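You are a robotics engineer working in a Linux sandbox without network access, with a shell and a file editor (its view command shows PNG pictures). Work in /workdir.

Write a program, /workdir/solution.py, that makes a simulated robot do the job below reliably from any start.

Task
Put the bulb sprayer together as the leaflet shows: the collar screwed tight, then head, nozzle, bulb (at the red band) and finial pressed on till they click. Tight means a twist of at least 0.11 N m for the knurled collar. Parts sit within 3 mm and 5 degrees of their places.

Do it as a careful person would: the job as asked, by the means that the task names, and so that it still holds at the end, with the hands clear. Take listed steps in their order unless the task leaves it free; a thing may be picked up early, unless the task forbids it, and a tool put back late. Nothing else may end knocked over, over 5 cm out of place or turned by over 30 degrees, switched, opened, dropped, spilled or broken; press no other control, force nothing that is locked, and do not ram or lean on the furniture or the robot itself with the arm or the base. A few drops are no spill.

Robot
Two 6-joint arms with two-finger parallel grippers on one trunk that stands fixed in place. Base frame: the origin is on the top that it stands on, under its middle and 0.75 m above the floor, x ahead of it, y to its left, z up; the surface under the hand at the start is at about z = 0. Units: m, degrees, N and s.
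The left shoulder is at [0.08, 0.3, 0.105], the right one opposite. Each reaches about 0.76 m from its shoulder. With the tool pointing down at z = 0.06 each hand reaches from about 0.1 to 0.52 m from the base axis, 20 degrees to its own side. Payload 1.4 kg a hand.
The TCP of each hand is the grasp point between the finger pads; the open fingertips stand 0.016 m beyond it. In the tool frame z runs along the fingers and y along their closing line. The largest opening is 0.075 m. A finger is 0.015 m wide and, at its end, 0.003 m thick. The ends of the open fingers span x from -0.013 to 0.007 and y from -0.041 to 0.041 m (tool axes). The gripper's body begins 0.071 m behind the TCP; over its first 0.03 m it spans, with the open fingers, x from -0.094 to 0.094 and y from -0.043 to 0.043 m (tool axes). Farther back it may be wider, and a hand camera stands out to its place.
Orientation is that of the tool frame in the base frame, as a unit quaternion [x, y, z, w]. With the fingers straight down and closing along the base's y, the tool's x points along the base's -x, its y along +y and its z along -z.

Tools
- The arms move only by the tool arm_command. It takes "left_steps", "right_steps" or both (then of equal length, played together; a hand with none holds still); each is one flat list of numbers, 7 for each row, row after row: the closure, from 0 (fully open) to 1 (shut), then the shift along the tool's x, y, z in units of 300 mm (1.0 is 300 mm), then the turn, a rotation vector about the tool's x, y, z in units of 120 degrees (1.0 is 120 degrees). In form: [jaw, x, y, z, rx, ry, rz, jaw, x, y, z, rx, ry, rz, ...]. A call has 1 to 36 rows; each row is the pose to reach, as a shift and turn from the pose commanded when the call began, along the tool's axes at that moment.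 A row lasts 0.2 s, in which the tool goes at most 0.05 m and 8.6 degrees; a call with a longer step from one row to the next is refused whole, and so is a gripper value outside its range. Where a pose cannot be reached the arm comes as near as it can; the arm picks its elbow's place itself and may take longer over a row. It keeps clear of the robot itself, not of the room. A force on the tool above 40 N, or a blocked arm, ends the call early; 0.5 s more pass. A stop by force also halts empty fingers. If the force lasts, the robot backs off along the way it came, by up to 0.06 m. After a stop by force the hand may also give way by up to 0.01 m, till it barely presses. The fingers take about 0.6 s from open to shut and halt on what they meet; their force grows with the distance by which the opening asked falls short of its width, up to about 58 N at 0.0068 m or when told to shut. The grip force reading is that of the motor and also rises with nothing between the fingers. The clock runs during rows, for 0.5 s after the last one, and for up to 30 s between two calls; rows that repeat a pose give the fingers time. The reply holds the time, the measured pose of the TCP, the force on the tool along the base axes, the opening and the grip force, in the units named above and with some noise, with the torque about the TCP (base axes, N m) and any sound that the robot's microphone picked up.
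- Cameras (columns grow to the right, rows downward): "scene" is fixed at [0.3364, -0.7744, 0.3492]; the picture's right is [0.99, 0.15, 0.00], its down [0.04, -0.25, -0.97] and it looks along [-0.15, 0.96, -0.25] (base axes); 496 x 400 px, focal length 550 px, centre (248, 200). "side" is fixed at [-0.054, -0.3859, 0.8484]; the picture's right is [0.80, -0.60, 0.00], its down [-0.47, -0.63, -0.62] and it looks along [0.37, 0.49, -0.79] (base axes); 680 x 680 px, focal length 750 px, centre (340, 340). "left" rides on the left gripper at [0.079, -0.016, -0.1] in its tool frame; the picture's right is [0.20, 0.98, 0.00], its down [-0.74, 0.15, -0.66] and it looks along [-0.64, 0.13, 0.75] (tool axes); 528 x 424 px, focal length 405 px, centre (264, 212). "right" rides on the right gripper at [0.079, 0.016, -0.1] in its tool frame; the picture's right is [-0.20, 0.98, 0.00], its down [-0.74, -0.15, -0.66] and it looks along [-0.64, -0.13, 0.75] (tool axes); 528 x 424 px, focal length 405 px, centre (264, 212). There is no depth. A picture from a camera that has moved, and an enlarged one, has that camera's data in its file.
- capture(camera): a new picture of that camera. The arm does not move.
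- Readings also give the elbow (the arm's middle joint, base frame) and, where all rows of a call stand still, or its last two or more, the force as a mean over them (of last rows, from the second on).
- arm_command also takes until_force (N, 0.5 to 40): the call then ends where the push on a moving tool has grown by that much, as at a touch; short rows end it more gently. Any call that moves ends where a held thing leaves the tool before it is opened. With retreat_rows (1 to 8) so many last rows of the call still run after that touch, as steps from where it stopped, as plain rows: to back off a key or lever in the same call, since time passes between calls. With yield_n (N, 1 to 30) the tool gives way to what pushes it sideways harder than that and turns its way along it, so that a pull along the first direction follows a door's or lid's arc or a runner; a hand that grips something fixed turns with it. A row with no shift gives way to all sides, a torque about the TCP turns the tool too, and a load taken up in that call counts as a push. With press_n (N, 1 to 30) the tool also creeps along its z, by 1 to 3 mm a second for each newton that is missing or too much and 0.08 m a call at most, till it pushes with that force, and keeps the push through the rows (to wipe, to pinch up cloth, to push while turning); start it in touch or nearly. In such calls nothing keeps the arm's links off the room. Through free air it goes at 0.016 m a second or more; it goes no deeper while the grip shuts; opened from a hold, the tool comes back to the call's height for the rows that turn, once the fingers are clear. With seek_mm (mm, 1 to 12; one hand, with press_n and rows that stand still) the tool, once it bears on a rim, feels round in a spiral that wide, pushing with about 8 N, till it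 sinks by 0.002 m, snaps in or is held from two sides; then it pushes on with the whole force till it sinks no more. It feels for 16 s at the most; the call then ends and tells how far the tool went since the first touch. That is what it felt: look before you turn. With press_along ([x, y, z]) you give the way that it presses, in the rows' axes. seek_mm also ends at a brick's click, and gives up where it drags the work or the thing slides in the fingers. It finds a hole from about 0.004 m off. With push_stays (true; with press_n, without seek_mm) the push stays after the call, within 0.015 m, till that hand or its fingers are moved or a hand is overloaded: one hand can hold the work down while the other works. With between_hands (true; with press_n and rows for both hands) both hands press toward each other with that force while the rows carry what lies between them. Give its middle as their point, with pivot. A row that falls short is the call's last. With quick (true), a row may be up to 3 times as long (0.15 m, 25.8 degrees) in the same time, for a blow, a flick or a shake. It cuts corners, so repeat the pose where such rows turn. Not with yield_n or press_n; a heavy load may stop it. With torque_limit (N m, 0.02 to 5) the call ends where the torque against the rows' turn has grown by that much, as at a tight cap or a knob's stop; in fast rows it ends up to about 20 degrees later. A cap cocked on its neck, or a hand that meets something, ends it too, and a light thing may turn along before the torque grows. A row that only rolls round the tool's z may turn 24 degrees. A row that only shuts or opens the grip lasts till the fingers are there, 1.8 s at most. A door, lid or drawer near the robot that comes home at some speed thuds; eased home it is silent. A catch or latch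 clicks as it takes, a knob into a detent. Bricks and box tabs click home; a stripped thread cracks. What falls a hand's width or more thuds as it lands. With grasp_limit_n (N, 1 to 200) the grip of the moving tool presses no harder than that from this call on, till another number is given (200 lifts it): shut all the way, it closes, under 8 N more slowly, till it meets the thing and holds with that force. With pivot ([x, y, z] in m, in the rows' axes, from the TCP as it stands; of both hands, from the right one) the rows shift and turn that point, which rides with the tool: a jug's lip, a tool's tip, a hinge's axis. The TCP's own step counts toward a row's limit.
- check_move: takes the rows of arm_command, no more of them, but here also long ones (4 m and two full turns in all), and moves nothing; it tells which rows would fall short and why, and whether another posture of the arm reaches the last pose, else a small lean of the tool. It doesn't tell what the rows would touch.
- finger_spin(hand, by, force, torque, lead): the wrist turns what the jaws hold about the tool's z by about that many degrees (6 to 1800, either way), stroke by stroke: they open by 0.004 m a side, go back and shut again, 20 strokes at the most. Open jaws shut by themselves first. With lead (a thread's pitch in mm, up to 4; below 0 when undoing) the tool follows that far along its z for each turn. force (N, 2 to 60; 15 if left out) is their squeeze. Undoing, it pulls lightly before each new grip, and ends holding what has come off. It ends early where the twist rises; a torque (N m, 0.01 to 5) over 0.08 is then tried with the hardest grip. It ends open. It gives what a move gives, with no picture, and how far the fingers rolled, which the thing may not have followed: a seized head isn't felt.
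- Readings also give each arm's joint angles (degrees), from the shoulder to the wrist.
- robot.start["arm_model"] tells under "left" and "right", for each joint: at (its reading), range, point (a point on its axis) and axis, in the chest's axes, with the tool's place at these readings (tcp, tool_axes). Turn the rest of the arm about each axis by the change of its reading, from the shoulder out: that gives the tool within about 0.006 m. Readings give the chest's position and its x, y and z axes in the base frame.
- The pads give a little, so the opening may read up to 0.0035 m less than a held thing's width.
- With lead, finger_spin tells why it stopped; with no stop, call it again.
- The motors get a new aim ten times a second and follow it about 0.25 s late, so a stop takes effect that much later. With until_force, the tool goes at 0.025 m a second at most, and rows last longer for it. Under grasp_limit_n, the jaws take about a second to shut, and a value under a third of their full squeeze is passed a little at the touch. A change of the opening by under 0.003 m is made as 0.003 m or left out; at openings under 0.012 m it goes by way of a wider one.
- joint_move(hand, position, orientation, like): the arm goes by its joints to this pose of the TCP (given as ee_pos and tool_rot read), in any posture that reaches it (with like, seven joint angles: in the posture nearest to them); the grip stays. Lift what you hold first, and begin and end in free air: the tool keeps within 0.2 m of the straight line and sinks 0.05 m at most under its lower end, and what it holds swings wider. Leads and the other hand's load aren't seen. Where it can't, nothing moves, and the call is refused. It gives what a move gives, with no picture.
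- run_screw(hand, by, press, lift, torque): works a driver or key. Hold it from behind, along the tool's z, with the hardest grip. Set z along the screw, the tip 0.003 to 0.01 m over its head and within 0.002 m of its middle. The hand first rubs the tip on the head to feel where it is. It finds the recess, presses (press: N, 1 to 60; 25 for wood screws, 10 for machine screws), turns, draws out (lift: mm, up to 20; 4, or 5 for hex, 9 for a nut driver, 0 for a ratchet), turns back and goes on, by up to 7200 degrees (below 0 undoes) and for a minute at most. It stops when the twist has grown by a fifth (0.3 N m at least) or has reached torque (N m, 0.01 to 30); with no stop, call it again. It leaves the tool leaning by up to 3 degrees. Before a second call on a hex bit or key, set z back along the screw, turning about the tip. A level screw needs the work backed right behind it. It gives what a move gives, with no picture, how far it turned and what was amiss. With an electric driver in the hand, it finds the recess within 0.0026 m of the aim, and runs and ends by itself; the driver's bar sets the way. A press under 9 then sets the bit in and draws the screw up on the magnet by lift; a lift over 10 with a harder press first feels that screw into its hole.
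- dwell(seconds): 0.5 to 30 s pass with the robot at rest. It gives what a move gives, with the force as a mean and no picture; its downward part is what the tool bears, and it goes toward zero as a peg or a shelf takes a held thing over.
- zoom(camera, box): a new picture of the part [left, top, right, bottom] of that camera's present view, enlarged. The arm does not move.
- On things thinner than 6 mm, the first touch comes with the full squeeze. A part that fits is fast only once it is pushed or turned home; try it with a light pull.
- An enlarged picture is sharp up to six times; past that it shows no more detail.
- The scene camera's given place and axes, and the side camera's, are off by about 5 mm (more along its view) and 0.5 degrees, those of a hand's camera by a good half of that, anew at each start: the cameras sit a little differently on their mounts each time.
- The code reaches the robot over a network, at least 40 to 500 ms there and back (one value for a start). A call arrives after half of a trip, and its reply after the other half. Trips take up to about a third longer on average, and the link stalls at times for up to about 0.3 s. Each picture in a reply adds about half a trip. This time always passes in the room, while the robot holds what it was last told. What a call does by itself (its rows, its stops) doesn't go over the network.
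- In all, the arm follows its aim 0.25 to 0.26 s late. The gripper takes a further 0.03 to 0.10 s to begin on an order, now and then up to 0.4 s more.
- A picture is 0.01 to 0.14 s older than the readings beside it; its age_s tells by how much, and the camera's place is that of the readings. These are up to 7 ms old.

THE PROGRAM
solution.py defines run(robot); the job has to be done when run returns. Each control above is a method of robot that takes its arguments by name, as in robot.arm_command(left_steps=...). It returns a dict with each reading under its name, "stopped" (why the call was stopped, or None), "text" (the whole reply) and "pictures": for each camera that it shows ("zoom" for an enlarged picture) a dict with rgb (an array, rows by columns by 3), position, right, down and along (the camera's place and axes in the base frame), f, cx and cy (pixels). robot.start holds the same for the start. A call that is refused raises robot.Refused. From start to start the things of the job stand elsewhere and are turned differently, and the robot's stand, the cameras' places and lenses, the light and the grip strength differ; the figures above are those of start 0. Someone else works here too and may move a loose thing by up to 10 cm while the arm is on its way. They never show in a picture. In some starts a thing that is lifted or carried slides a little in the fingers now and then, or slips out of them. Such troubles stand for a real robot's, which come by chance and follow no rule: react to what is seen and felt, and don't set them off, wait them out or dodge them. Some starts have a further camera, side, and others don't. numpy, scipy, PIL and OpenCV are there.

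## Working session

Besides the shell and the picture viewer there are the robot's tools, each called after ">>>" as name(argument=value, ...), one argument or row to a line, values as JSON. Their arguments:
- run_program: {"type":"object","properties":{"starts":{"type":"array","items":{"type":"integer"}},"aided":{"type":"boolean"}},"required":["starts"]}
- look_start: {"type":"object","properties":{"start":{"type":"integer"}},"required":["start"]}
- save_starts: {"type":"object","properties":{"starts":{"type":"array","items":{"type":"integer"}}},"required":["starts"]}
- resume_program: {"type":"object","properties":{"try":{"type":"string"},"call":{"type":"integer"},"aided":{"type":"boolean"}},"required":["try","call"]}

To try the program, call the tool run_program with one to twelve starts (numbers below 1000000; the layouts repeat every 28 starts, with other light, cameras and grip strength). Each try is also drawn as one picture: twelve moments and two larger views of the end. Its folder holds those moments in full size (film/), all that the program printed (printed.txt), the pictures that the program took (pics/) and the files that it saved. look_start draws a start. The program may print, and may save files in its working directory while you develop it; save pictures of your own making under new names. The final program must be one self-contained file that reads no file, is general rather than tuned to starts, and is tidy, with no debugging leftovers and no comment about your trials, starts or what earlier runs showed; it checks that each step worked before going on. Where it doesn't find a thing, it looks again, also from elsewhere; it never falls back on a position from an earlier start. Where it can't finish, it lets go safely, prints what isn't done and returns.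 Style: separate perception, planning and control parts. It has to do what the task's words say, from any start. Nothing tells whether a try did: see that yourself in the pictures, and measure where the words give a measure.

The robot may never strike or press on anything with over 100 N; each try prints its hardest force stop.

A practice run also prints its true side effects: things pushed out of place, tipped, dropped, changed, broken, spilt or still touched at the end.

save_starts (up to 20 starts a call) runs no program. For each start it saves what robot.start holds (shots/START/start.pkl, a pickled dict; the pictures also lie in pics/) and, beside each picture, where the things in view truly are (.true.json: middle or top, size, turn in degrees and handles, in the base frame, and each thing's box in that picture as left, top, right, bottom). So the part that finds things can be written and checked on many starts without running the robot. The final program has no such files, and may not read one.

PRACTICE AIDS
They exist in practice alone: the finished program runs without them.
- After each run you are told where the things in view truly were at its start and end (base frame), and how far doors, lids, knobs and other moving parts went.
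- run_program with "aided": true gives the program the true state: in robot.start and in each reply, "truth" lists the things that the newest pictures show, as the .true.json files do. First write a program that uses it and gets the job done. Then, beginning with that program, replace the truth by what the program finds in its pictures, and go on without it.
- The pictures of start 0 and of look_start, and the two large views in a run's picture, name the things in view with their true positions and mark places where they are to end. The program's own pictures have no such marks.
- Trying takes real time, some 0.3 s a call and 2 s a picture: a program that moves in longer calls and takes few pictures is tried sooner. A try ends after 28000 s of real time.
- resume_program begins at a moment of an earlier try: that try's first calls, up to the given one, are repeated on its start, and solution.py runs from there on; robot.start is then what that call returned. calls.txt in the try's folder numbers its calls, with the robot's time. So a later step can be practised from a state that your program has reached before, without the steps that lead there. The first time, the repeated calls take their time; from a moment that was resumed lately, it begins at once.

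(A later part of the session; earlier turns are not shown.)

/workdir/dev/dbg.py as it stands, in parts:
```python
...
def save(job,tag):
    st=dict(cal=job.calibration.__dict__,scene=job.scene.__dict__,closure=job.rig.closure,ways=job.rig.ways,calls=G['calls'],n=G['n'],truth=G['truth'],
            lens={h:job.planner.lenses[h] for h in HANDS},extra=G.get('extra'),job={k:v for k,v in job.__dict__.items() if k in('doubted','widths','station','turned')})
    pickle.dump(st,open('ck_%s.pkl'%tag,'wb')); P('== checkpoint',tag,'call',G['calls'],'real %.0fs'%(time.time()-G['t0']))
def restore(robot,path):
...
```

>>> run_program(
  starts=[3,5,16,22,11,10,15,9],
)

```text
start 3: the program crashed; ended at 80 s after 37 calls; force stops 0; side effects: none; picture: runs/029_start3/film.png
truly, at the start (base frame, m): cut glass flacon middle [0.248, 0.08, 0.048], turned 142.0 degrees; fluted neck ring middle [0.19, -0.05, 0.014], turned 25.0 degrees; dip tube middle [0.308, 0.27, 0.052], turned -90.0 degrees; knurled collar middle [0.319, 0.196, 0.017], turned 66.0 degrees; spray head middle [0.125, -0.118, 0.008], turned -79.0 degrees; spray nozzle middle [0.218, -0.161, 0.023], turned 166.0 degrees; netted bulb middle [0.328, -0.134, 0.029], turned 92.0 degrees; enamel finial middle [0.119, 0.285, 0.008], turned -169.0 degrees; sprayer leaflet middle [0.509, 0.087, 0.133], turned -92.0 degrees; sprayer kit board middle [0.263, 0.05, 0.036], turned -90.0 degrees
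truly, at the end (base frame, m): cut glass flacon middle [0.248, 0.08, 0.048], turned 142.0 degrees; fluted neck ring middle [0.19, -0.05, 0.014], turned 25.0 degrees; dip tube middle [0.308, 0.27, 0.052], turned -90.0 degrees; knurled collar middle [0.319, 0.196, 0.017], turned 66.0 degrees; spray head middle [0.125, -0.118, 0.008], turned -79.0 degrees; spray nozzle middle [0.218, -0.161, 0.023], turned 166.0 degrees; netted bulb middle [0.328, -0.134, 0.029], turned 92.0 degrees; enamel finial middle [0.119, 0.285, 0.008], turned -169.0 degrees; sprayer kit board middle [0.263, 0.05, 0.036], turned -90.0 degrees; sprayer leaflet middle [0.509, 0.087, 0.133], turned -92.0 degrees
Traceback (most recent call last):
  File "solution.py", line 2304, in run
    try: _run(Spy(robot))
         ~~~~^^^^^^^^^^^^
  File "solution.py", line 2178, in run
    job.persist(step, job, *arguments)
    ~~~~~~~~~~~^^^^^^^^^^^^^^^^^^^^^^^
  File "solution.py", line 2299, in persist
    _persist(job,step,*a); save(job,step.__name__+''.join(a[1:])); P('   cpu %.0f'%time.process_time())
    ~~~~~~~~^^^^^^^^^^^^^
  File "solution.py", line 2148, in persist
    return step(*arguments)
  File "solution.py", line 1828, in survey
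    self.locate(name, views)
    ~~~~~~~~~~~^^^^^^^^^^^^^
  File "solution.py", line 1838, in locate
    rating, T = finder.find(name, scene.members(name), scene.solids([name]), hints) if views else (0.0, None)
                ~~~~~~~~~~~^^^^^^^^^^^^^^^^^^^^^^^^^^^^^^^^^^^^^^^^^^^^^^^^^^^^^^^^
  File "solution.py", line 2278, in find
    try: return _find(*a)
                ~~~~~^^^^
  File "solution.py", line 1026, in find
    fits = [self._fit(name, members, T, views, others) for T in self.guesses(name, members, self.ground[cell], views)]
            ~~~~~~~~~^^^^^^^^^^^^^^^^^^^^^^^^^^^^^^^^^
  File "solution.py", line 1010, in _fit
    fit_bodies([copy.copy(view) for view in views], [body], others, 70)
    ~~~~~~~~~~^^^^^^^^^^^^^^^^^^^^^^^^^^^^^^^^^^^^^^^^^^^^^^^^^^^^^^^^^
TypeError: fit_bodies() takes from 2 to 3 positional arguments but 4 were given

start 5: the program crashed; ended at 72 s after 37 calls; force stops 0; side effects: none; picture: runs/029_start5/film.png
truly, at the start (base frame, m): cut glass flacon middle [0.233, 0.082, 0.048], turned 39.0 degrees; fluted neck ring middle [0.19, 0.205, 0.014], turned 71.0 degrees; dip tube middle [0.304, 0.271, 0.052], turned -89.0 degrees; knurled collar middle [0.374, 0.199, 0.017], turned -10.0 degrees; spray head middle [0.236, -0.112, 0.017], turned -93.0 degrees; spray nozzle middle [0.219, -0.161, 0.023], turned 167.0 degrees; netted bulb middle [0.329, -0.133, 0.029], turned 92.0 degrees; enamel finial middle [0.169, 0.257, 0.017], turned 7.0 degrees; sprayer leaflet middle [0.544, 0.075, 0.133], turned -80.0 degrees; sprayer kit board middle [0.262, 0.05, 0.036], turned -89.0 degrees; fan kit board middle [0.216, 0.084, -0.18], turned -90.0 degrees
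truly, at the end (base frame, m): cut glass flacon middle [0.233, 0.082, 0.048], turned 39.0 degrees; fluted neck ring middle [0.19, 0.205, 0.014], turned 71.0 degrees; dip tube middle [0.304, 0.271, 0.052], turned -89.0 degrees; knurled collar middle [0.374, 0.199, 0.017], turned -10.0 degrees; spray head middle [0.236, -0.112, 0.017], turned -93.0 degrees; spray nozzle middle [0.219, -0.161, 0.023], turned 167.0 degrees; netted bulb middle [0.329, -0.133, 0.029], turned 92.0 degrees; enamel finial middle [0.169, 0.257, 0.017], turned 7.0 degrees; sprayer kit board middle [0.262, 0.05, 0.036], turned -89.0 degrees; sprayer leaflet middle [0.544, 0.075, 0.133], turned -80.0 degrees; fan kit board middle [0.216, 0.084, -0.18], turned -90.0 degrees
Traceback (most recent call last):
  File "solution.py", line 2304, in run
    try: _run(Spy(robot))
         ~~~~^^^^^^^^^^^^
  File "solution.py", line 2178, in run
    job.persist(step, job, *arguments)
    ~~~~~~~~~~~^^^^^^^^^^^^^^^^^^^^^^^
  File "solution.py", line 2299, in persist
    _persist(job,step,*a); save(job,step.__name__+''.join(a[1:])); P('   cpu %.0f'%time.process_time())
    ~~~~~~~~^^^^^^^^^^^^^
  File "solution.py", line 2148, in persist
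    return step(*arguments)
  File "solution.py", line 1828, in survey
    self.locate(name, views)
    ~~~~~~~~~~~^^^^^^^^^^^^^
  File "solution.py", line 1838, in locate
    rating, T = finder.find(name, scene.members(name), scene.solids([name]), hints) if views else (0.0, None)
                ~~~~~~~~~~~^^^^^^^^^^^^^^^^^^^^^^^^^^^^^^^^^^^^^^^^^^^^^^^^^^^^^^^^
  File "solution.py", line 2278, in find
    try: return _find(*a)
                ~~~~~^^^^
  File "solution.py", line 1026, in find
    fits = [self._fit(name, members, T, views, others) for T in self.guesses(name, members, self.ground[cell], views)]
            ~~~~~~~~~^^^^^^^^^^^^^^^^^^^^^^^^^^^^^^^^^
  File "solution.py", line 1010, in _fit
    fit_bodies([copy.copy(view) for view in views], [body], others, 70)
    ~~~~~~~~~~^^^^^^^^^^^^^^^^^^^^^^^^^^^^^^^^^^^^^^^^^^^^^^^^^^^^^^^^^
TypeError: fit_bodies() takes from 2 to 3 positional arguments but 4 were given

start 16: the program crashed; ended at 74 s after 37 calls; force stops 0; side effects: none; picture: runs/029_start16/film.png
truly, at the start (base frame, m): cut glass flacon middle [0.308, 0.085, 0.048], turned 61.0 degrees; fluted neck ring middle [0.265, 0.339, 0.011], turned 143.0 degrees; dip tube middle [0.358, 0.27, 0.052], turned -90.0 degrees; knurled collar middle [0.407, 0.171, 0.017], turned 7.0 degrees; spray head middle [0.169, -0.094, 0.008], turned 10.0 degrees; spray nozzle middle [0.268, -0.161, 0.023], turned 166.0 degrees; netted bulb middle [0.378, -0.134, 0.029], turned 92.0 degrees; enamel finial middle [0.184, 0.229, 0.009], turned 126.0 degrees; sprayer kit board middle [0.313, 0.05, 0.036], turned -90.0 degrees; sprayer leaflet middle [0.586, -0.008, 0.133], turned -103.0 degrees
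truly, at the end (base frame, m): cut glass flacon middle [0.308, 0.085, 0.048], turned 61.0 degrees; fluted neck ring middle [0.265, 0.339, 0.011], turned 143.0 degrees; dip tube middle [0.358, 0.27, 0.052], turned -90.0 degrees; knurled collar middle [0.407, 0.171, 0.017], turned 7.0 degrees; spray head middle [0.169, -0.094, 0.008], turned 10.0 degrees; spray nozzle middle [0.268, -0.161, 0.023], turned 166.0 degrees; netted bulb middle [0.378, -0.134, 0.029], turned 92.0 degrees; enamel finial middle [0.184, 0.229, 0.009], turned 126.0 degrees; sprayer kit board middle [0.313, 0.05, 0.036], turned -90.0 degrees; sprayer leaflet middle [0.586, -0.008, 0.133], turned -103.0 degrees
Traceback (most recent call last):
  File "solution.py", line 2304, in run
    try: _run(Spy(robot))
         ~~~~^^^^^^^^^^^^
  File "solution.py", line 2178, in run
    job.persist(step, job, *arguments)
    ~~~~~~~~~~~^^^^^^^^^^^^^^^^^^^^^^^
  File "solution.py", line 2299, in persist
    _persist(job,step,*a); save(job,step.__name__+''.join(a[1:])); P('   cpu %.0f'%time.process_time())
    ~~~~~~~~^^^^^^^^^^^^^
  File "solution.py", line 2148, in persist
    return step(*arguments)
  File "solution.py", line 1828, in survey
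    self.locate(name, views)
    ~~~~~~~~~~~^^^^^^^^^^^^^
  File "solution.py", line 1838, in locate
    rating, T = finder.find(name, scene.members(name), scene.solids([name]), hints) if views else (0.0, None)
                ~~~~~~~~~~~^^^^^^^^^^^^^^^^^^^^^^^^^^^^^^^^^^^^^^^^^^^^^^^^^^^^^^^^
  File "solution.py", line 2278, in find
    try: return _find(*a)
                ~~~~~^^^^
  File "solution.py", line 1026, in find
    fits = [self._fit(name, members, T, views, others) for T in self.guesses(name, members, self.ground[cell], views)]
            ~~~~~~~~~^^^^^^^^^^^^^^^^^^^^^^^^^^^^^^^^^
  File "solution.py", line 1010, in _fit
    fit_bodies([copy.copy(view) for view in views], [body], others, 70)
    ~~~~~~~~~~^^^^^^^^^^^^^^^^^^^^^^^^^^^^^^^^^^^^^^^^^^^^^^^^^^^^^^^^^
TypeError: fit_bodies() takes from 2 to 3 positional arguments but 4 were given

start 22: the program crashed; ended at 68 s after 37 calls; force stops 0; side effects: none; picture: runs/029_start22/film.png
truly, at the start (base frame, m): cut glass flacon middle [0.223, -0.014, 0.048], turned -170.0 degrees; fluted neck ring middle [0.009, 0.091, 0.005], turned 111.0 degrees; dip tube middle [0.308, 0.22, 0.052], turned -90.0 degrees; knurled collar middle [0.318, 0.13, 0.017], turned -90.0 degrees; spray head middle [0.144, -0.133, 0.014], turned -82.0 degrees; spray nozzle middle [0.218, -0.211, 0.023], turned 167.0 degrees; netted bulb middle [0.328, -0.184, 0.029], turned 92.0 degrees; enamel finial middle [0.275, 0.248, 0.017], turned 64.0 degrees; sprayer leaflet middle [0.514, -0.094, 0.133], turned -85.0 degrees; sprayer kit board middle [0.263, 0.0, 0.036], turned -90.0 degrees
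truly, at the end (base frame, m): cut glass flacon middle [0.223, -0.014, 0.048], turned -170.0 degrees; fluted neck ring middle [0.009, 0.091, 0.005], turned 111.0 degrees; dip tube middle [0.308, 0.22, 0.052], turned -90.0 degrees; knurled collar middle [0.318, 0.13, 0.017], turned -90.0 degrees; spray head middle [0.144, -0.133, 0.014], turned -82.0 degrees; spray nozzle middle [0.218, -0.211, 0.023], turned 167.0 degrees; netted bulb middle [0.328, -0.184, 0.029], turned 92.0 degrees; enamel finial middle [0.275, 0.248, 0.017], turned 64.0 degrees; sprayer kit board middle [0.263, 0.0, 0.036], turned -90.0 degrees; sprayer leaflet middle [0.514, -0.094, 0.133], turned -85.0 degrees
Traceback (most recent call last):
  File "solution.py", line 2304, in run
    try: _run(Spy(robot))
         ~~~~^^^^^^^^^^^^
  File "solution.py", line 2178, in run
    job.persist(step, job, *arguments)
    ~~~~~~~~~~~^^^^^^^^^^^^^^^^^^^^^^^
  File "solution.py", line 2299, in persist
    _persist(job,step,*a); save(job,step.__name__+''.join(a[1:])); P('   cpu %.0f'%time.process_time())
    ~~~~~~~~^^^^^^^^^^^^^
  File "solution.py", line 2148, in persist
    return step(*arguments)
  File "solution.py", line 1828, in survey
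    self.locate(name, views)
    ~~~~~~~~~~~^^^^^^^^^^^^^
  File "solution.py", line 1838, in locate
    rating, T = finder.find(name, scene.members(name), scene.solids([name]), hints) if views else (0.0, None)
                ~~~~~~~~~~~^^^^^^^^^^^^^^^^^^^^^^^^^^^^^^^^^^^^^^^^^^^^^^^^^^^^^^^^
  File "solution.py", line 2278, in find
    try: return _find(*a)
                ~~~~~^^^^
  File "solution.py", line 1026, in find
    fits = [self._fit(name, members, T, views, others) for T in self.guesses(name, members, self.ground[cell], views)]
            ~~~~~~~~~^^^^^^^^^^^^^^^^^^^^^^^^^^^^^^^^^
  File "solution.py", line 1010, in _fit
    fit_bodies([copy.copy(view) for view in views], [body], others, 70)
    ~~~~~~~~~~^^^^^^^^^^^^^^^^^^^^^^^^^^^^^^^^^^^^^^^^^^^^^^^^^^^^^^^^^
TypeError: fit_bodies() takes from 2 to 3 positional arguments but 4 were given

start 11: the program crashed; ended at 74 s after 37 calls; force stops 0; side effects: none; picture: runs/029_start11/film.png
truly, at the start (base frame, m): cut glass flacon middle [0.229, 0.076, 0.048], turned -111.0 degrees; fluted neck ring middle [0.266, 0.311, 0.014], turned 53.0 degrees; dip tube middle [0.293, 0.253, 0.052], turned -88.0 degrees; knurled collar middle [0.338, 0.172, 0.017], turned -103.0 degrees; spray head middle [0.138, -0.142, 0.013], turned -80.0 degrees; spray nozzle middle [0.219, -0.181, 0.023], turned 169.0 degrees; netted bulb middle [0.328, -0.149, 0.029], turned 94.0 degrees; enamel finial middle [0.236, 0.235, 0.017], turned 109.0 degrees; sprayer leaflet middle [0.519, 0.0, 0.133], turned -96.0 degrees; sprayer kit board middle [0.256, 0.032, 0.036], turned -88.0 degrees
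truly, at the end (base frame, m): cut glass flacon middle [0.229, 0.076, 0.048], turned -111.0 degrees; fluted neck ring middle [0.266, 0.311, 0.014], turned 53.0 degrees; dip tube middle [0.293, 0.253, 0.052], turned -88.0 degrees; knurled collar middle [0.338, 0.172, 0.017], turned -103.0 degrees; spray head middle [0.138, -0.142, 0.013], turned -80.0 degrees; spray nozzle middle [0.219, -0.181, 0.023], turned 169.0 degrees; netted bulb middle [0.328, -0.149, 0.029], turned 94.0 degrees; enamel finial middle [0.236, 0.235, 0.017], turned 109.0 degrees; sprayer kit board middle [0.256, 0.032, 0.036], turned -88.0 degrees; sprayer leaflet middle [0.519, 0.0, 0.133], turned -96.0 degrees
Traceback (most recent call last):
  File "solution.py", line 2304, in run
    try: _run(Spy(robot))
         ~~~~^^^^^^^^^^^^
  File "solution.py", line 2178, in run
    job.persist(step, job, *arguments)
    ~~~~~~~~~~~^^^^^^^^^^^^^^^^^^^^^^^
  File "solution.py", line 2299, in persist
    _persist(job,step,*a); save(job,step.__name__+''.join(a[1:])); P('   cpu %.0f'%time.process_time())
    ~~~~~~~~^^^^^^^^^^^^^
  File "solution.py", line 2148, in persist
    return step(*arguments)
  File "solution.py", line 1828, in survey
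    self.locate(name, views)
    ~~~~~~~~~~~^^^^^^^^^^^^^
  File "solution.py", line 1838, in locate
    rating, T = finder.find(name, scene.members(name), scene.solids([name]), hints) if views else (0.0, None)
                ~~~~~~~~~~~^^^^^^^^^^^^^^^^^^^^^^^^^^^^^^^^^^^^^^^^^^^^^^^^^^^^^^^^
  File "solution.py", line 2278, in find
    try: return _find(*a)
                ~~~~~^^^^
  File "solution.py", line 1026, in find
    fits = [self._fit(name, members, T, views, others) for T in self.guesses(name, members, self.ground[cell], views)]
            ~~~~~~~~~^^^^^^^^^^^^^^^^^^^^^^^^^^^^^^^^^
  File "solution.py", line 1010, in _fit
    fit_bodies([copy.copy(view) for view in views], [body], others, 70)
    ~~~~~~~~~~^^^^^^^^^^^^^^^^^^^^^^^^^^^^^^^^^^^^^^^^^^^^^^^^^^^^^^^^^
TypeError: fit_bodies() takes from 2 to 3 positional arguments but 4 were given

start 10: the program crashed; ended at 73 s after 37 calls; force stops 0; side effects: none; picture: runs/029_start10/film.png
truly, at the start (base frame, m): cut glass flacon middle [0.295, 0.034, 0.048], turned -151.0 degrees; fluted neck ring middle [0.141, -0.14, 0.011], turned -66.0 degrees; dip tube middle [0.308, 0.22, 0.052], turned -90.0 degrees; knurled collar middle [0.344, 0.129, 0.017], turned 46.0 degrees; spray head middle [0.298, -0.1, 0.017], turned 169.0 degrees; spray nozzle middle [0.218, -0.211, 0.023], turned 166.0 degrees; netted bulb middle [0.328, -0.184, 0.029], turned 92.0 degrees; enamel finial middle [0.195, 0.218, 0.017], turned 62.0 degrees; sprayer leaflet middle [0.544, -0.051, 0.133], turned -80.0 degrees; sprayer kit board middle [0.263, 0.0, 0.036], turned -90.0 degrees
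truly, at the end (base frame, m): cut glass flacon middle [0.295, 0.034, 0.048], turned -151.0 degrees; fluted neck ring middle [0.141, -0.14, 0.011], turned -66.0 degrees; dip tube middle [0.308, 0.22, 0.052], turned -90.0 degrees; knurled collar middle [0.344, 0.129, 0.017], turned 46.0 degrees; spray head middle [0.298, -0.1, 0.017], turned 169.0 degrees; spray nozzle middle [0.218, -0.211, 0.023], turned 166.0 degrees; netted bulb middle [0.328, -0.184, 0.029], turned 92.0 degrees; enamel finial middle [0.195, 0.218, 0.017], turned 62.0 degrees; sprayer kit board middle [0.263, 0.0, 0.036], turned -90.0 degrees; sprayer leaflet middle [0.544, -0.051, 0.133], turned -80.0 degrees
Traceback (most recent call last):
  File "solution.py", line 2304, in run
    try: _run(Spy(robot))
         ~~~~^^^^^^^^^^^^
  File "solution.py", line 2178, in run
    job.persist(step, job, *arguments)
    ~~~~~~~~~~~^^^^^^^^^^^^^^^^^^^^^^^
  File "solution.py", line 2299, in persist
    _persist(job,step,*a); save(job,step.__name__+''.join(a[1:])); P('   cpu %.0f'%time.process_time())
    ~~~~~~~~^^^^^^^^^^^^^
  File "solution.py", line 2148, in persist
    return step(*arguments)
  File "solution.py", line 1828, in survey
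    self.locate(name, views)
    ~~~~~~~~~~~^^^^^^^^^^^^^
  File "solution.py", line 1838, in locate
    rating, T = finder.find(name, scene.members(name), scene.solids([name]), hints) if views else (0.0, None)
                ~~~~~~~~~~~^^^^^^^^^^^^^^^^^^^^^^^^^^^^^^^^^^^^^^^^^^^^^^^^^^^^^^^^
  File "solution.py", line 2278, in find
    try: return _find(*a)
                ~~~~~^^^^
  File "solution.py", line 1026, in find
    fits = [self._fit(name, members, T, views, others) for T in self.guesses(name, members, self.ground[cell], views)]
            ~~~~~~~~~^^^^^^^^^^^^^^^^^^^^^^^^^^^^^^^^^
  File "solution.py", line 1010, in _fit
    fit_bodies([copy.copy(view) for view in views], [body], others, 70)
    ~~~~~~~~~~^^^^^^^^^^^^^^^^^^^^^^^^^^^^^^^^^^^^^^^^^^^^^^^^^^^^^^^^^
TypeError: fit_bodies() takes from 2 to 3 positional arguments but 4 were given

start 15: the program crashed; ended at 74 s after 37 calls; force stops 0; side effects: none; picture: runs/029_start15/film.png
truly, at the start (base frame, m): cut glass flacon middle [0.321, 0.113, 0.048], turned 116.0 degrees; fluted neck ring middle [0.21, 0.205, 0.014], turned 19.0 degrees; dip tube middle [0.34, 0.283, 0.052], turned -87.0 degrees; knurled collar middle [0.405, 0.216, 0.017], turned 41.0 degrees; spray head middle [0.174, -0.05, 0.008], turned 161.0 degrees; spray nozzle middle [0.275, -0.153, 0.023], turned 169.0 degrees; netted bulb middle [0.383, -0.119, 0.029], turned 95.0 degrees; enamel finial middle [0.317, 0.312, 0.017], turned -73.0 degrees; sprayer kit board middle [0.308, 0.061, 0.036], turned -87.0 degrees; sprayer leaflet middle [0.587, 0.051, 0.133], turned -86.0 degrees
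truly, at the end (base frame, m): cut glass flacon middle [0.321, 0.113, 0.048], turned 116.0 degrees; fluted neck ring middle [0.21, 0.205, 0.014], turned 19.0 degrees; dip tube middle [0.34, 0.283, 0.052], turned -87.0 degrees; knurled collar middle [0.405, 0.216, 0.017], turned 41.0 degrees; spray head middle [0.174, -0.05, 0.008], turned 161.0 degrees; spray nozzle middle [0.275, -0.153, 0.023], turned 169.0 degrees; netted bulb middle [0.383, -0.119, 0.029], turned 95.0 degrees; enamel finial middle [0.317, 0.312, 0.017], turned -73.0 degrees; sprayer kit board middle [0.308, 0.061, 0.036], turned -87.0 degrees; sprayer leaflet middle [0.587, 0.051, 0.133], turned -86.0 degrees
Traceback (most recent call last):
  File "solution.py", line 2304, in run
    try: _run(Spy(robot))
         ~~~~^^^^^^^^^^^^
  File "solution.py", line 2178, in run
    job.persist(step, job, *arguments)
    ~~~~~~~~~~~^^^^^^^^^^^^^^^^^^^^^^^
  File "solution.py", line 2299, in persist
    _persist(job,step,*a); save(job,step.__name__+''.join(a[1:])); P('   cpu %.0f'%time.process_time())
    ~~~~~~~~^^^^^^^^^^^^^
  File "solution.py", line 2148, in persist
    return step(*arguments)
  File "solution.py", line 1828, in survey
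    self.locate(name, views)
    ~~~~~~~~~~~^^^^^^^^^^^^^
  File "solution.py", line 1838, in locate
    rating, T = finder.find(name, scene.members(name), scene.solids([name]), hints) if views else (0.0, None)
                ~~~~~~~~~~~^^^^^^^^^^^^^^^^^^^^^^^^^^^^^^^^^^^^^^^^^^^^^^^^^^^^^^^^
  File "solution.py", line 2278, in find
    try: return _find(*a)
                ~~~~~^^^^
  File "solution.py", line 1026, in find
    fits = [self._fit(name, members, T, views, others) for T in self.guesses(name, members, self.ground[cell], views)]
            ~~~~~~~~~^^^^^^^^^^^^^^^^^^^^^^^^^^^^^^^^^
  File "solution.py", line 1010, in _fit
    fit_bodies([copy.copy(view) for view in views], [body], others, 70)
    ~~~~~~~~~~^^^^^^^^^^^^^^^^^^^^^^^^^^^^^^^^^^^^^^^^^^^^^^^^^^^^^^^^^
TypeError: fit_bodies() takes from 2 to 3 positional arguments but 4 were given

start 9: the program crashed; ended at 73 s after 37 calls; force stops 0; side effects: none; picture: runs/029_start9/film.png
truly, at the start (base frame, m): cut glass flacon middle [0.258, -0.027, 0.048], turned -38.0 degrees; fluted neck ring middle [0.313, 0.264, 0.014], turned -101.0 degrees; dip tube middle [0.308, 0.22, 0.052], turned -90.0 degrees; knurled collar middle [0.34, 0.147, 0.017], turned -18.0 degrees; spray head middle [0.2, -0.138, 0.017], turned -112.0 degrees; spray nozzle middle [0.218, -0.211, 0.023], turned 167.0 degrees; netted bulb middle [0.328, -0.184, 0.029], turned 92.0 degrees; enamel finial middle [0.261, 0.182, 0.017], turned -80.0 degrees; sprayer leaflet middle [0.533, 0.013, 0.133], turned -87.0 degrees; sprayer kit board middle [0.263, 0.0, 0.036], turned -90.0 degrees
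truly, at the end (base frame, m): cut glass flacon middle [0.258, -0.027, 0.048], turned -38.0 degrees; fluted neck ring middle [0.313, 0.264, 0.014], turned -101.0 degrees; dip tube middle [0.308, 0.22, 0.052], turned -90.0 degrees; knurled collar middle [0.34, 0.147, 0.017], turned -18.0 degrees; spray head middle [0.2, -0.138, 0.017], turned -112.0 degrees; spray nozzle middle [0.218, -0.211, 0.023], turned 167.0 degrees; netted bulb middle [0.328, -0.184, 0.029], turned 92.0 degrees; enamel finial middle [0.261, 0.182, 0.017], turned -80.0 degrees; sprayer kit board middle [0.263, 0.0, 0.036], turned -90.0 degrees; sprayer leaflet middle [0.533, 0.013, 0.133], turned -87.0 degrees
Traceback (most recent call last):
  File "solution.py", line 2304, in run
    try: _run(Spy(robot))
         ~~~~^^^^^^^^^^^^
  File "solution.py", line 2178, in run
    job.persist(step, job, *arguments)
    ~~~~~~~~~~~^^^^^^^^^^^^^^^^^^^^^^^
  File "solution.py", line 2299, in persist
    _persist(job,step,*a); save(job,step.__name__+''.join(a[1:])); P('   cpu %.0f'%time.process_time())
    ~~~~~~~~^^^^^^^^^^^^^
  File "solution.py", line 2148, in persist
    return step(*arguments)
  File "solution.py", line 1828, in survey
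    self.locate(name, views)
    ~~~~~~~~~~~^^^^^^^^^^^^^
  File "solution.py", line 1838, in locate
    rating, T = finder.find(name, scene.members(name), scene.solids([name]), hints) if views else (0.0, None)
                ~~~~~~~~~~~^^^^^^^^^^^^^^^^^^^^^^^^^^^^^^^^^^^^^^^^^^^^^^^^^^^^^^^^
  File "solution.py", line 2278, in find
    try: return _find(*a)
                ~~~~~^^^^
  File "solution.py", line 1026, in find
    fits = [self._fit(name, members, T, views, others) for T in self.guesses(name, members, self.ground[cell], views)]
            ~~~~~~~~~^^^^^^^^^^^^^^^^^^^^^^^^^^^^^^^^^
  File "solution.py", line 1010, in _fit
    fit_bodies([copy.copy(view) for view in views], [body], others, 70)
    ~~~~~~~~~~^^^^^^^^^^^^^^^^^^^^^^^^^^^^^^^^^^^^^^^^^^^^^^^^^^^^^^^^^
TypeError: fit_bodies() takes from 2 to 3 positional arguments but 4 were given
```

```bash
cd /workdir; cat tmp/load.txt | awk '{printf "%s ",$3}'; echo; for d in runs/029* runs/03*; do echo "=== $d"; grep -E "^(MISHAP|== check|take|Traceback|.*Error)" $d/log.txt | sed 's/== checkpoint/==/' | cut -c1-220 | tr '\n' ';'; echo; tail -3 $d/printed.txt; done
```

```text
0.07, 0.04, 0.08, 0.17, 0.10, 0.12, 0.14, 
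=== runs/029_start10
== survey call 37 real 80s;Traceback (most recent call last):;TypeError: fit_bodies() takes from 2 to 3 positional arguments but 4 were given;
    fit_bodies([copy.copy(view) for view in views], [body], others, 70)
    ~~~~~~~~~~^^^^^^^^^^^^^^^^^^^^^^^^^^^^^^^^^^^^^^^^^^^^^^^^^^^^^^^^^
TypeError: fit_bodies() takes from 2 to 3 positional arguments but 4 were given
=== runs/029_start11
== survey call 37 real 98s;Traceback (most recent call last):;TypeError: fit_bodies() takes from 2 to 3 positional arguments but 4 were given;
    fit_bodies([copy.copy(view) for view in views], [body], others, 70)
    ~~~~~~~~~~^^^^^^^^^^^^^^^^^^^^^^^^^^^^^^^^^^^^^^^^^^^^^^^^^^^^^^^^^
TypeError: fit_bodies() takes from 2 to 3 positional arguments but 4 were given
=== runs/029_start15
== survey call 37 real 81s;Traceback (most recent call last):;TypeError: fit_bodies() takes from 2 to 3 positional arguments but 4 were given;
    fit_bodies([copy.copy(view) for view in views], [body], others, 70)
    ~~~~~~~~~~^^^^^^^^^^^^^^^^^^^^^^^^^^^^^^^^^^^^^^^^^^^^^^^^^^^^^^^^^
TypeError: fit_bodies() takes from 2 to 3 positional arguments but 4 were given
=== runs/029_start16
== survey call 37 real 85s;Traceback (most recent call last):;TypeError: fit_bodies() takes from 2 to 3 positional arguments but 4 were given;
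    fit_bodies([copy.copy(view) for view in views], [body], others, 70)
    ~~~~~~~~~~^^^^^^^^^^^^^^^^^^^^^^^^^^^^^^^^^^^^^^^^^^^^^^^^^^^^^^^^^
TypeError: fit_bodies() takes from 2 to 3 positional arguments but 4 were given
=== runs/029_start22
== survey call 37 real 95s;Traceback (most recent call last):;TypeError: fit_bodies() takes from 2 to 3 positional arguments but 4 were given;
    fit_bodies([copy.copy(view) for view in views], [body], others, 70)
    ~~~~~~~~~~^^^^^^^^^^^^^^^^^^^^^^^^^^^^^^^^^^^^^^^^^^^^^^^^^^^^^^^^^
TypeError: fit_bodies() takes from 2 to 3 positional arguments but 4 were given
=== runs/029_start3
== survey call 37 real 104s;Traceback (most recent call last):;TypeError: fit_bodies() takes from 2 to 3 positional arguments but 4 were given;
    fit_bodies([copy.copy(view) for view in views], [body], others, 70)
    ~~~~~~~~~~^^^^^^^^^^^^^^^^^^^^^^^^^^^^^^^^^^^^^^^^^^^^^^^^^^^^^^^^^
TypeError: fit_bodies() takes from 2 to 3 positional arguments but 4 were given
=== runs/029_start5
== survey call 37 real 82s;Traceback (most recent call last):;TypeError: fit_bodies() takes from 2 to 3 positional arguments but 4 were given;
    fit_bodies([copy.copy(view) for view in views], [body], others, 70)
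    ~~~~~~~~~~^^^^^^^^^^^^^^^^^^^^^^^^^^^^^^^^^^^^^^^^^^^^^^^^^^^^^^^^^
TypeError: fit_bodies() takes from 2 to 3 positional arguments but 4 were given
=== runs/029_start9
== survey call 37 real 95s;Traceback (most recent call last):;TypeError: fit_bodies() takes from 2 to 3 positional arguments but 4 were given;
    fit_bodies([copy.copy(view) for view in views], [body], others, 70)
    ~~~~~~~~~~^^^^^^^^^^^^^^^^^^^^^^^^^^^^^^^^^^^^^^^^^^^^^^^^^^^^^^^^^
TypeError: fit_bodies() takes from 2 to 3 positional arguments but 4 were given
=== runs/03*
grep: runs/03*/log.txt: No such file or directory
tail: cannot open 'runs/03*/printed.txt' for reading: No such file or directory
```

```bash
cd /workdir; ls; cat dev/dbg.py; cat dev/x9.py; cat dev/full.py; cat dev/mk.sh; wc -l src/*
```

```text
__pycache__
dev
pics
runs
shots
solution.py
src
start0
tmp


# ---------------- dev hooks
import os,pickle,time,glob
np.set_printoptions(precision=1,suppress=True,linewidth=200)
G=dict(n=0,calls=0,truth={},job=None,verbose=True,t0=time.time())
def P(*a):
    with open('log.txt','a') as f: print(*a,file=f)
import threading
def watchdog(seconds):
    def bark():
        print('WATCHDOG',flush=True); import faulthandler,sys; faulthandler.dump_traceback(file=sys.stdout); os._exit(3)
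    if G.get('dog'): G['dog'].cancel()
    G['dog']=threading.Timer(seconds,bark); G['dog'].daemon=True; G['dog'].start()
watchdog(420)
def _draw(view,bodies,others=()):
    im=view.rgb.copy(); solids=[s for b in bodies for s in b.solids()]+list(others)
    for b,c in zip(bodies,[(0,255,0),(0,255,255),(255,0,255)]):
        for u in Outline(view,b,solids,160).pixels: cv2.circle(im,tuple(int(x) for x in np.rint(u*16)),13,c,-1,cv2.LINE_AA,4)
    return im
def _name(b): return [n for n,s in SHAPES.items() if s is b.members[0][0]][0]
_fit=fit_bodies
def fit_bodies(views,bodies,others=(),**k):
    before=[b.pose for b in bodies]; vb=[v.pose for v in views]
    _fit(views,bodies,others,**k); G['n']+=1
    if not G['verbose']: return
    P('  fit%03d'%G['n'],*['%s d%s a%.1f s%.2f c%.2f n%d;'%(_name(b),twist_between(p,b.pose,b.centre)[:3]*1000,np.degrees(norm(twist_between(p,b.pose,b.centre)[3:])),b.support,b.colour,b.count) for b,p in zip(bodies,before)],
      'views',*[twist_between(p,v.pose,bodies[0].centre)[:3]*1000 for p,v in zip(vb[1:],views[1:])])
    cv2.imwrite('fit%03d_%s.jpg'%(G['n'],_name(bodies[0])),np.hstack([_draw(v,bodies,others) for v in views[:4]])[:,:,::-1])
class Spy:
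    def __init__(s,robot): s._r=robot; s.start=robot.start; s.Refused=robot.Refused; s._note(robot.start)
    def _note(s,r):
        for t in r.get('truth') or []: G['truth'][t['name'].split()[-1]]=t
    def __getattr__(s,name):
        def f(**k):
            G['calls']+=1
            try: r=getattr(s._r,name)(**k)
            except s._r.Refused as e: P('REFUSED',name,e); G['calls']-=1; raise
            s._note(r)
            if name not in('zoom','capture'):
                extra=[l[:90] if 'changed by as much' in l else l for l in r['text'].split('\n') if l and not l.startswith(('left_','right_','time_s','chest','left joints','right joints','stops so far'))]
                opts={a:b for a,b in k.items() if not a.endswith('_steps') and a not in('position','orientation','press_along')}
                if (opts and opts!={'until_force':9}) or extra or r['stopped']:
                    hs=[k['hand']] if 'hand' in k else [h for h in HANDS if h+'_steps' in k]
                    P('   #%d %.0fs'%(G['calls'],r['time_s']),name,opts,*['%s F%s T%s gap%.1f'%(h[0],np.array(r[h+'_ft_force']),r[h+'_ft_torque'],r[h+'_finger_gap']*1000) for h in hs],'STOP' if r['stopped'] else '',' | '.join(extra)[:400])
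            return r
        return f
def truth_rel(*names):
    T=G['truth']; f=np.array(T['flacon']['centre'])-Z*0.039
    P('  TRUTH flacon',f*1000,T['flacon']['yaw'],T['flacon']['tilt'],*['%s %s y%s t%s;'%(n,(np.array(T[n]['centre'])-f)*1000,T[n]['yaw'],T[n]['tilt']) for n in names if n in T])
def from_truth(job):
    T=G['truth']; sc=job.scene; B=sc.board; tb=T['board']; M=B@inverse(pose([*tb['centre'][:2],BOARD_TOP],turn(Z,tb['yaw']+90)))
    sc.poses['tube']=B@pose(np.array([45,220,63])*MM); sc.poses['nozzle']=B@pose(np.array([-45,-228,14])*MM,axes(Y,Z)); sc.poses['bulb']=B@pose(np.array([65,-142.5,20])*MM,axes(-Y,Z))
    for n in ['flacon','ring','collar','head','finial']:
        S=SHAPES[n]; c=apply(M,T[n]['centre']); t=T[n]['tilt']; best=(-1,None)
        W=[v for v in job.views if v.shows(v.project(c),25)]
        for R in [turn(Z,a)@turn(X,t)@turn(Z,f) for a in (range(0,360,10) if t%180 else [0]) for f in ((0,180) if n=='head' else (0,))]:
            b=Body([(S,np.eye(4))],pose(c-R@S.centre,R),information(3*MM,5 if t%180 else 0.1),reach=4*MM)
            s=np.sum([colour_match(v,b,[]) for v in W[:4]],0); s=s[1]/max(s[0],1)
            if s>best[0]: best=(s,b)
        b=best[1]; first=[v.pose for v in W]
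        if t%180: fit_bodies(W[:4],[b])
        for v,p in zip(W,first): v.pose=p
        sc.poses[n]=shifted(b.pose,-Z*Room(sc,'left').ground(apply(b.pose,S.hull)).min())
def save(job,tag):
    st=dict(cal=job.calibration.__dict__,scene=job.scene.__dict__,closure=job.rig.closure,ways=job.rig.ways,calls=G['calls'],n=G['n'],truth=G['truth'],
            lens={h:job.planner.lenses[h] for h in HANDS},extra=G.get('extra'),job={k:v for k,v in job.__dict__.items() if k in('doubted','widths','station','turned')})
    pickle.dump(st,open('ck_%s.pkl'%tag,'wb')); P('== checkpoint',tag,'call',G['calls'],'real %.0fs'%(time.time()-G['t0']))
def restore(robot,path):
    st=pickle.load(open(path,'rb')); robot.start=dict(robot.start,pictures=st['lens']); job=Job(robot)
    job.calibration.__dict__.update(st['cal']); job.scene.__dict__.update(st['scene']); job.rig.closure=st['closure']; job.rig.ways=st['ways']
    G.update(calls=st['calls'],n=st['n'],extra=st.get('extra')); G['truth']=dict(st['truth'],**G['truth']); job.__dict__.update(st.get('job',{})); job.rig.update(); return job
def dump_views(views,name):
    pickle.dump([dict(rgb=v.rgb,f=v.f,middle=v.middle,pose=v.pose,grippers=v.grippers,balls=v.balls,state=v.state.__dict__) for v in views],open(name,'wb'))
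_steer=Rig.steer
def steer(self,hand,goal,point,axis,*a):
    offs=[]; f=self.follow
    def follow(h,t,**k):
        r=f(h,t,**k); o=twist_between(goal,self.tool(hand),point)[:3]*1000; offs.append('%.1f/%.1f'%(norm(np.cross(o,axis)),o@axis)); return r
    self.follow=follow
    try: _steer(self,hand,goal,point,axis,*a)
    finally: del self.follow
    P('  steer',*offs)
Rig.steer=steer
def off(job,n): P('  off',n,job.scene.short_of_seat(n)*1000,'angle %.1f'%angle_between(job.scene.poses[n][:3,2],job.scene.seat(n)[:3,2]))
import traceback
def _trace(self,force,offs,commands):
    P('    push %.1f'%force,*['%s %s F%s'%(o[:3]*1000,np.degrees(o[3:]),self.force(h)) for o,(h,c) in zip(offs,commands.items())])
Rig.trace=_trace
Finder.trace=lambda s,n,b,r,v: P('    cand %s %d,%d t%d r%.2f s%.2f c%.2f v%d'%(n,*(b.centre[:2]*1000),angle_between(b.pose[:3,2],Z),r,b.support,b.colour,len(v)))
_find=Finder.find
def find(*a):
    G['verbose']=False
    try: return _find(*a)
    finally: G['verbose']=True
Finder.find=find
def _note(job,what,*a):
    if what=='views': dump_views(a[0],'survey.pkl'); P('board',job.calibration.board*[1000,1000,1],job.calibration.misfit,len(job.calibration.sights)); save(job,'survey')
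    elif what=='locate':
        P('  locate',a[0],'%.2f'%a[1],None if a[2] is None else a[2][:3,3]*1000,len(a[3]))
        if a[3] and len(a[3])!=16: dump_views(a[3][-10:],'views_%s_%d.pkl'%(a[0],G['calls']))
    elif what in('lined','entered'): P(' ',what,end=''); off(job,a[0])
    elif what=='mishap':
        P('MISHAP #%d'%G['calls'],a[0],'|',' < '.join('%s:%d'%(f.name,f.lineno) for f in traceback.extract_tb(a[0].__traceback__)[::-1][:4])); save(job,'mishap%d'%G['calls'])
    else: P(' ',what,*a)
Job.note=_note
def P(*a,**k):
    with open('log.txt','a') as f: print(*a,file=f,**k)
_take=Job.take
def take(job,n,p):
    P('take',n,p.hand,'lean %.0f'%np.degrees(np.arctan2(np.hypot(*p.grasp[:2,2])*np.sign(p.grasp[2,0]),-p.grasp[2,2])),'LAY' if p.lay is not None else '','#%d'%G['calls']); _take(job,n,p)
Job.take=take
_persist=Job.persist
def persist(job,step,*a):
    _persist(job,step,*a); save(job,step.__name__+''.join(a[1:])); P('   cpu %.0f'%time.process_time())
Job.persist=persist
_run=run
def run(robot):
    watchdog(2400)
    try: _run(Spy(robot))
    except Exception: P(traceback.format_exc()); raise
#!/bin/bash
# usage: mk.sh [extra files...]  -> solution.py
cd /workdir; cat src/[a-z]_*.py "$@" > solution.py; python3 -m py_compile solution.py && wc -l solution.py
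   189 src/a_head.py
   242 src/b_models.py
   279 src/c_percept.py
   189 src/d_calib.py
   132 src/e_find.py
   524 src/f_plan.py
   182 src/g_control.py
   447 src/h_job.py
  2184 total
```

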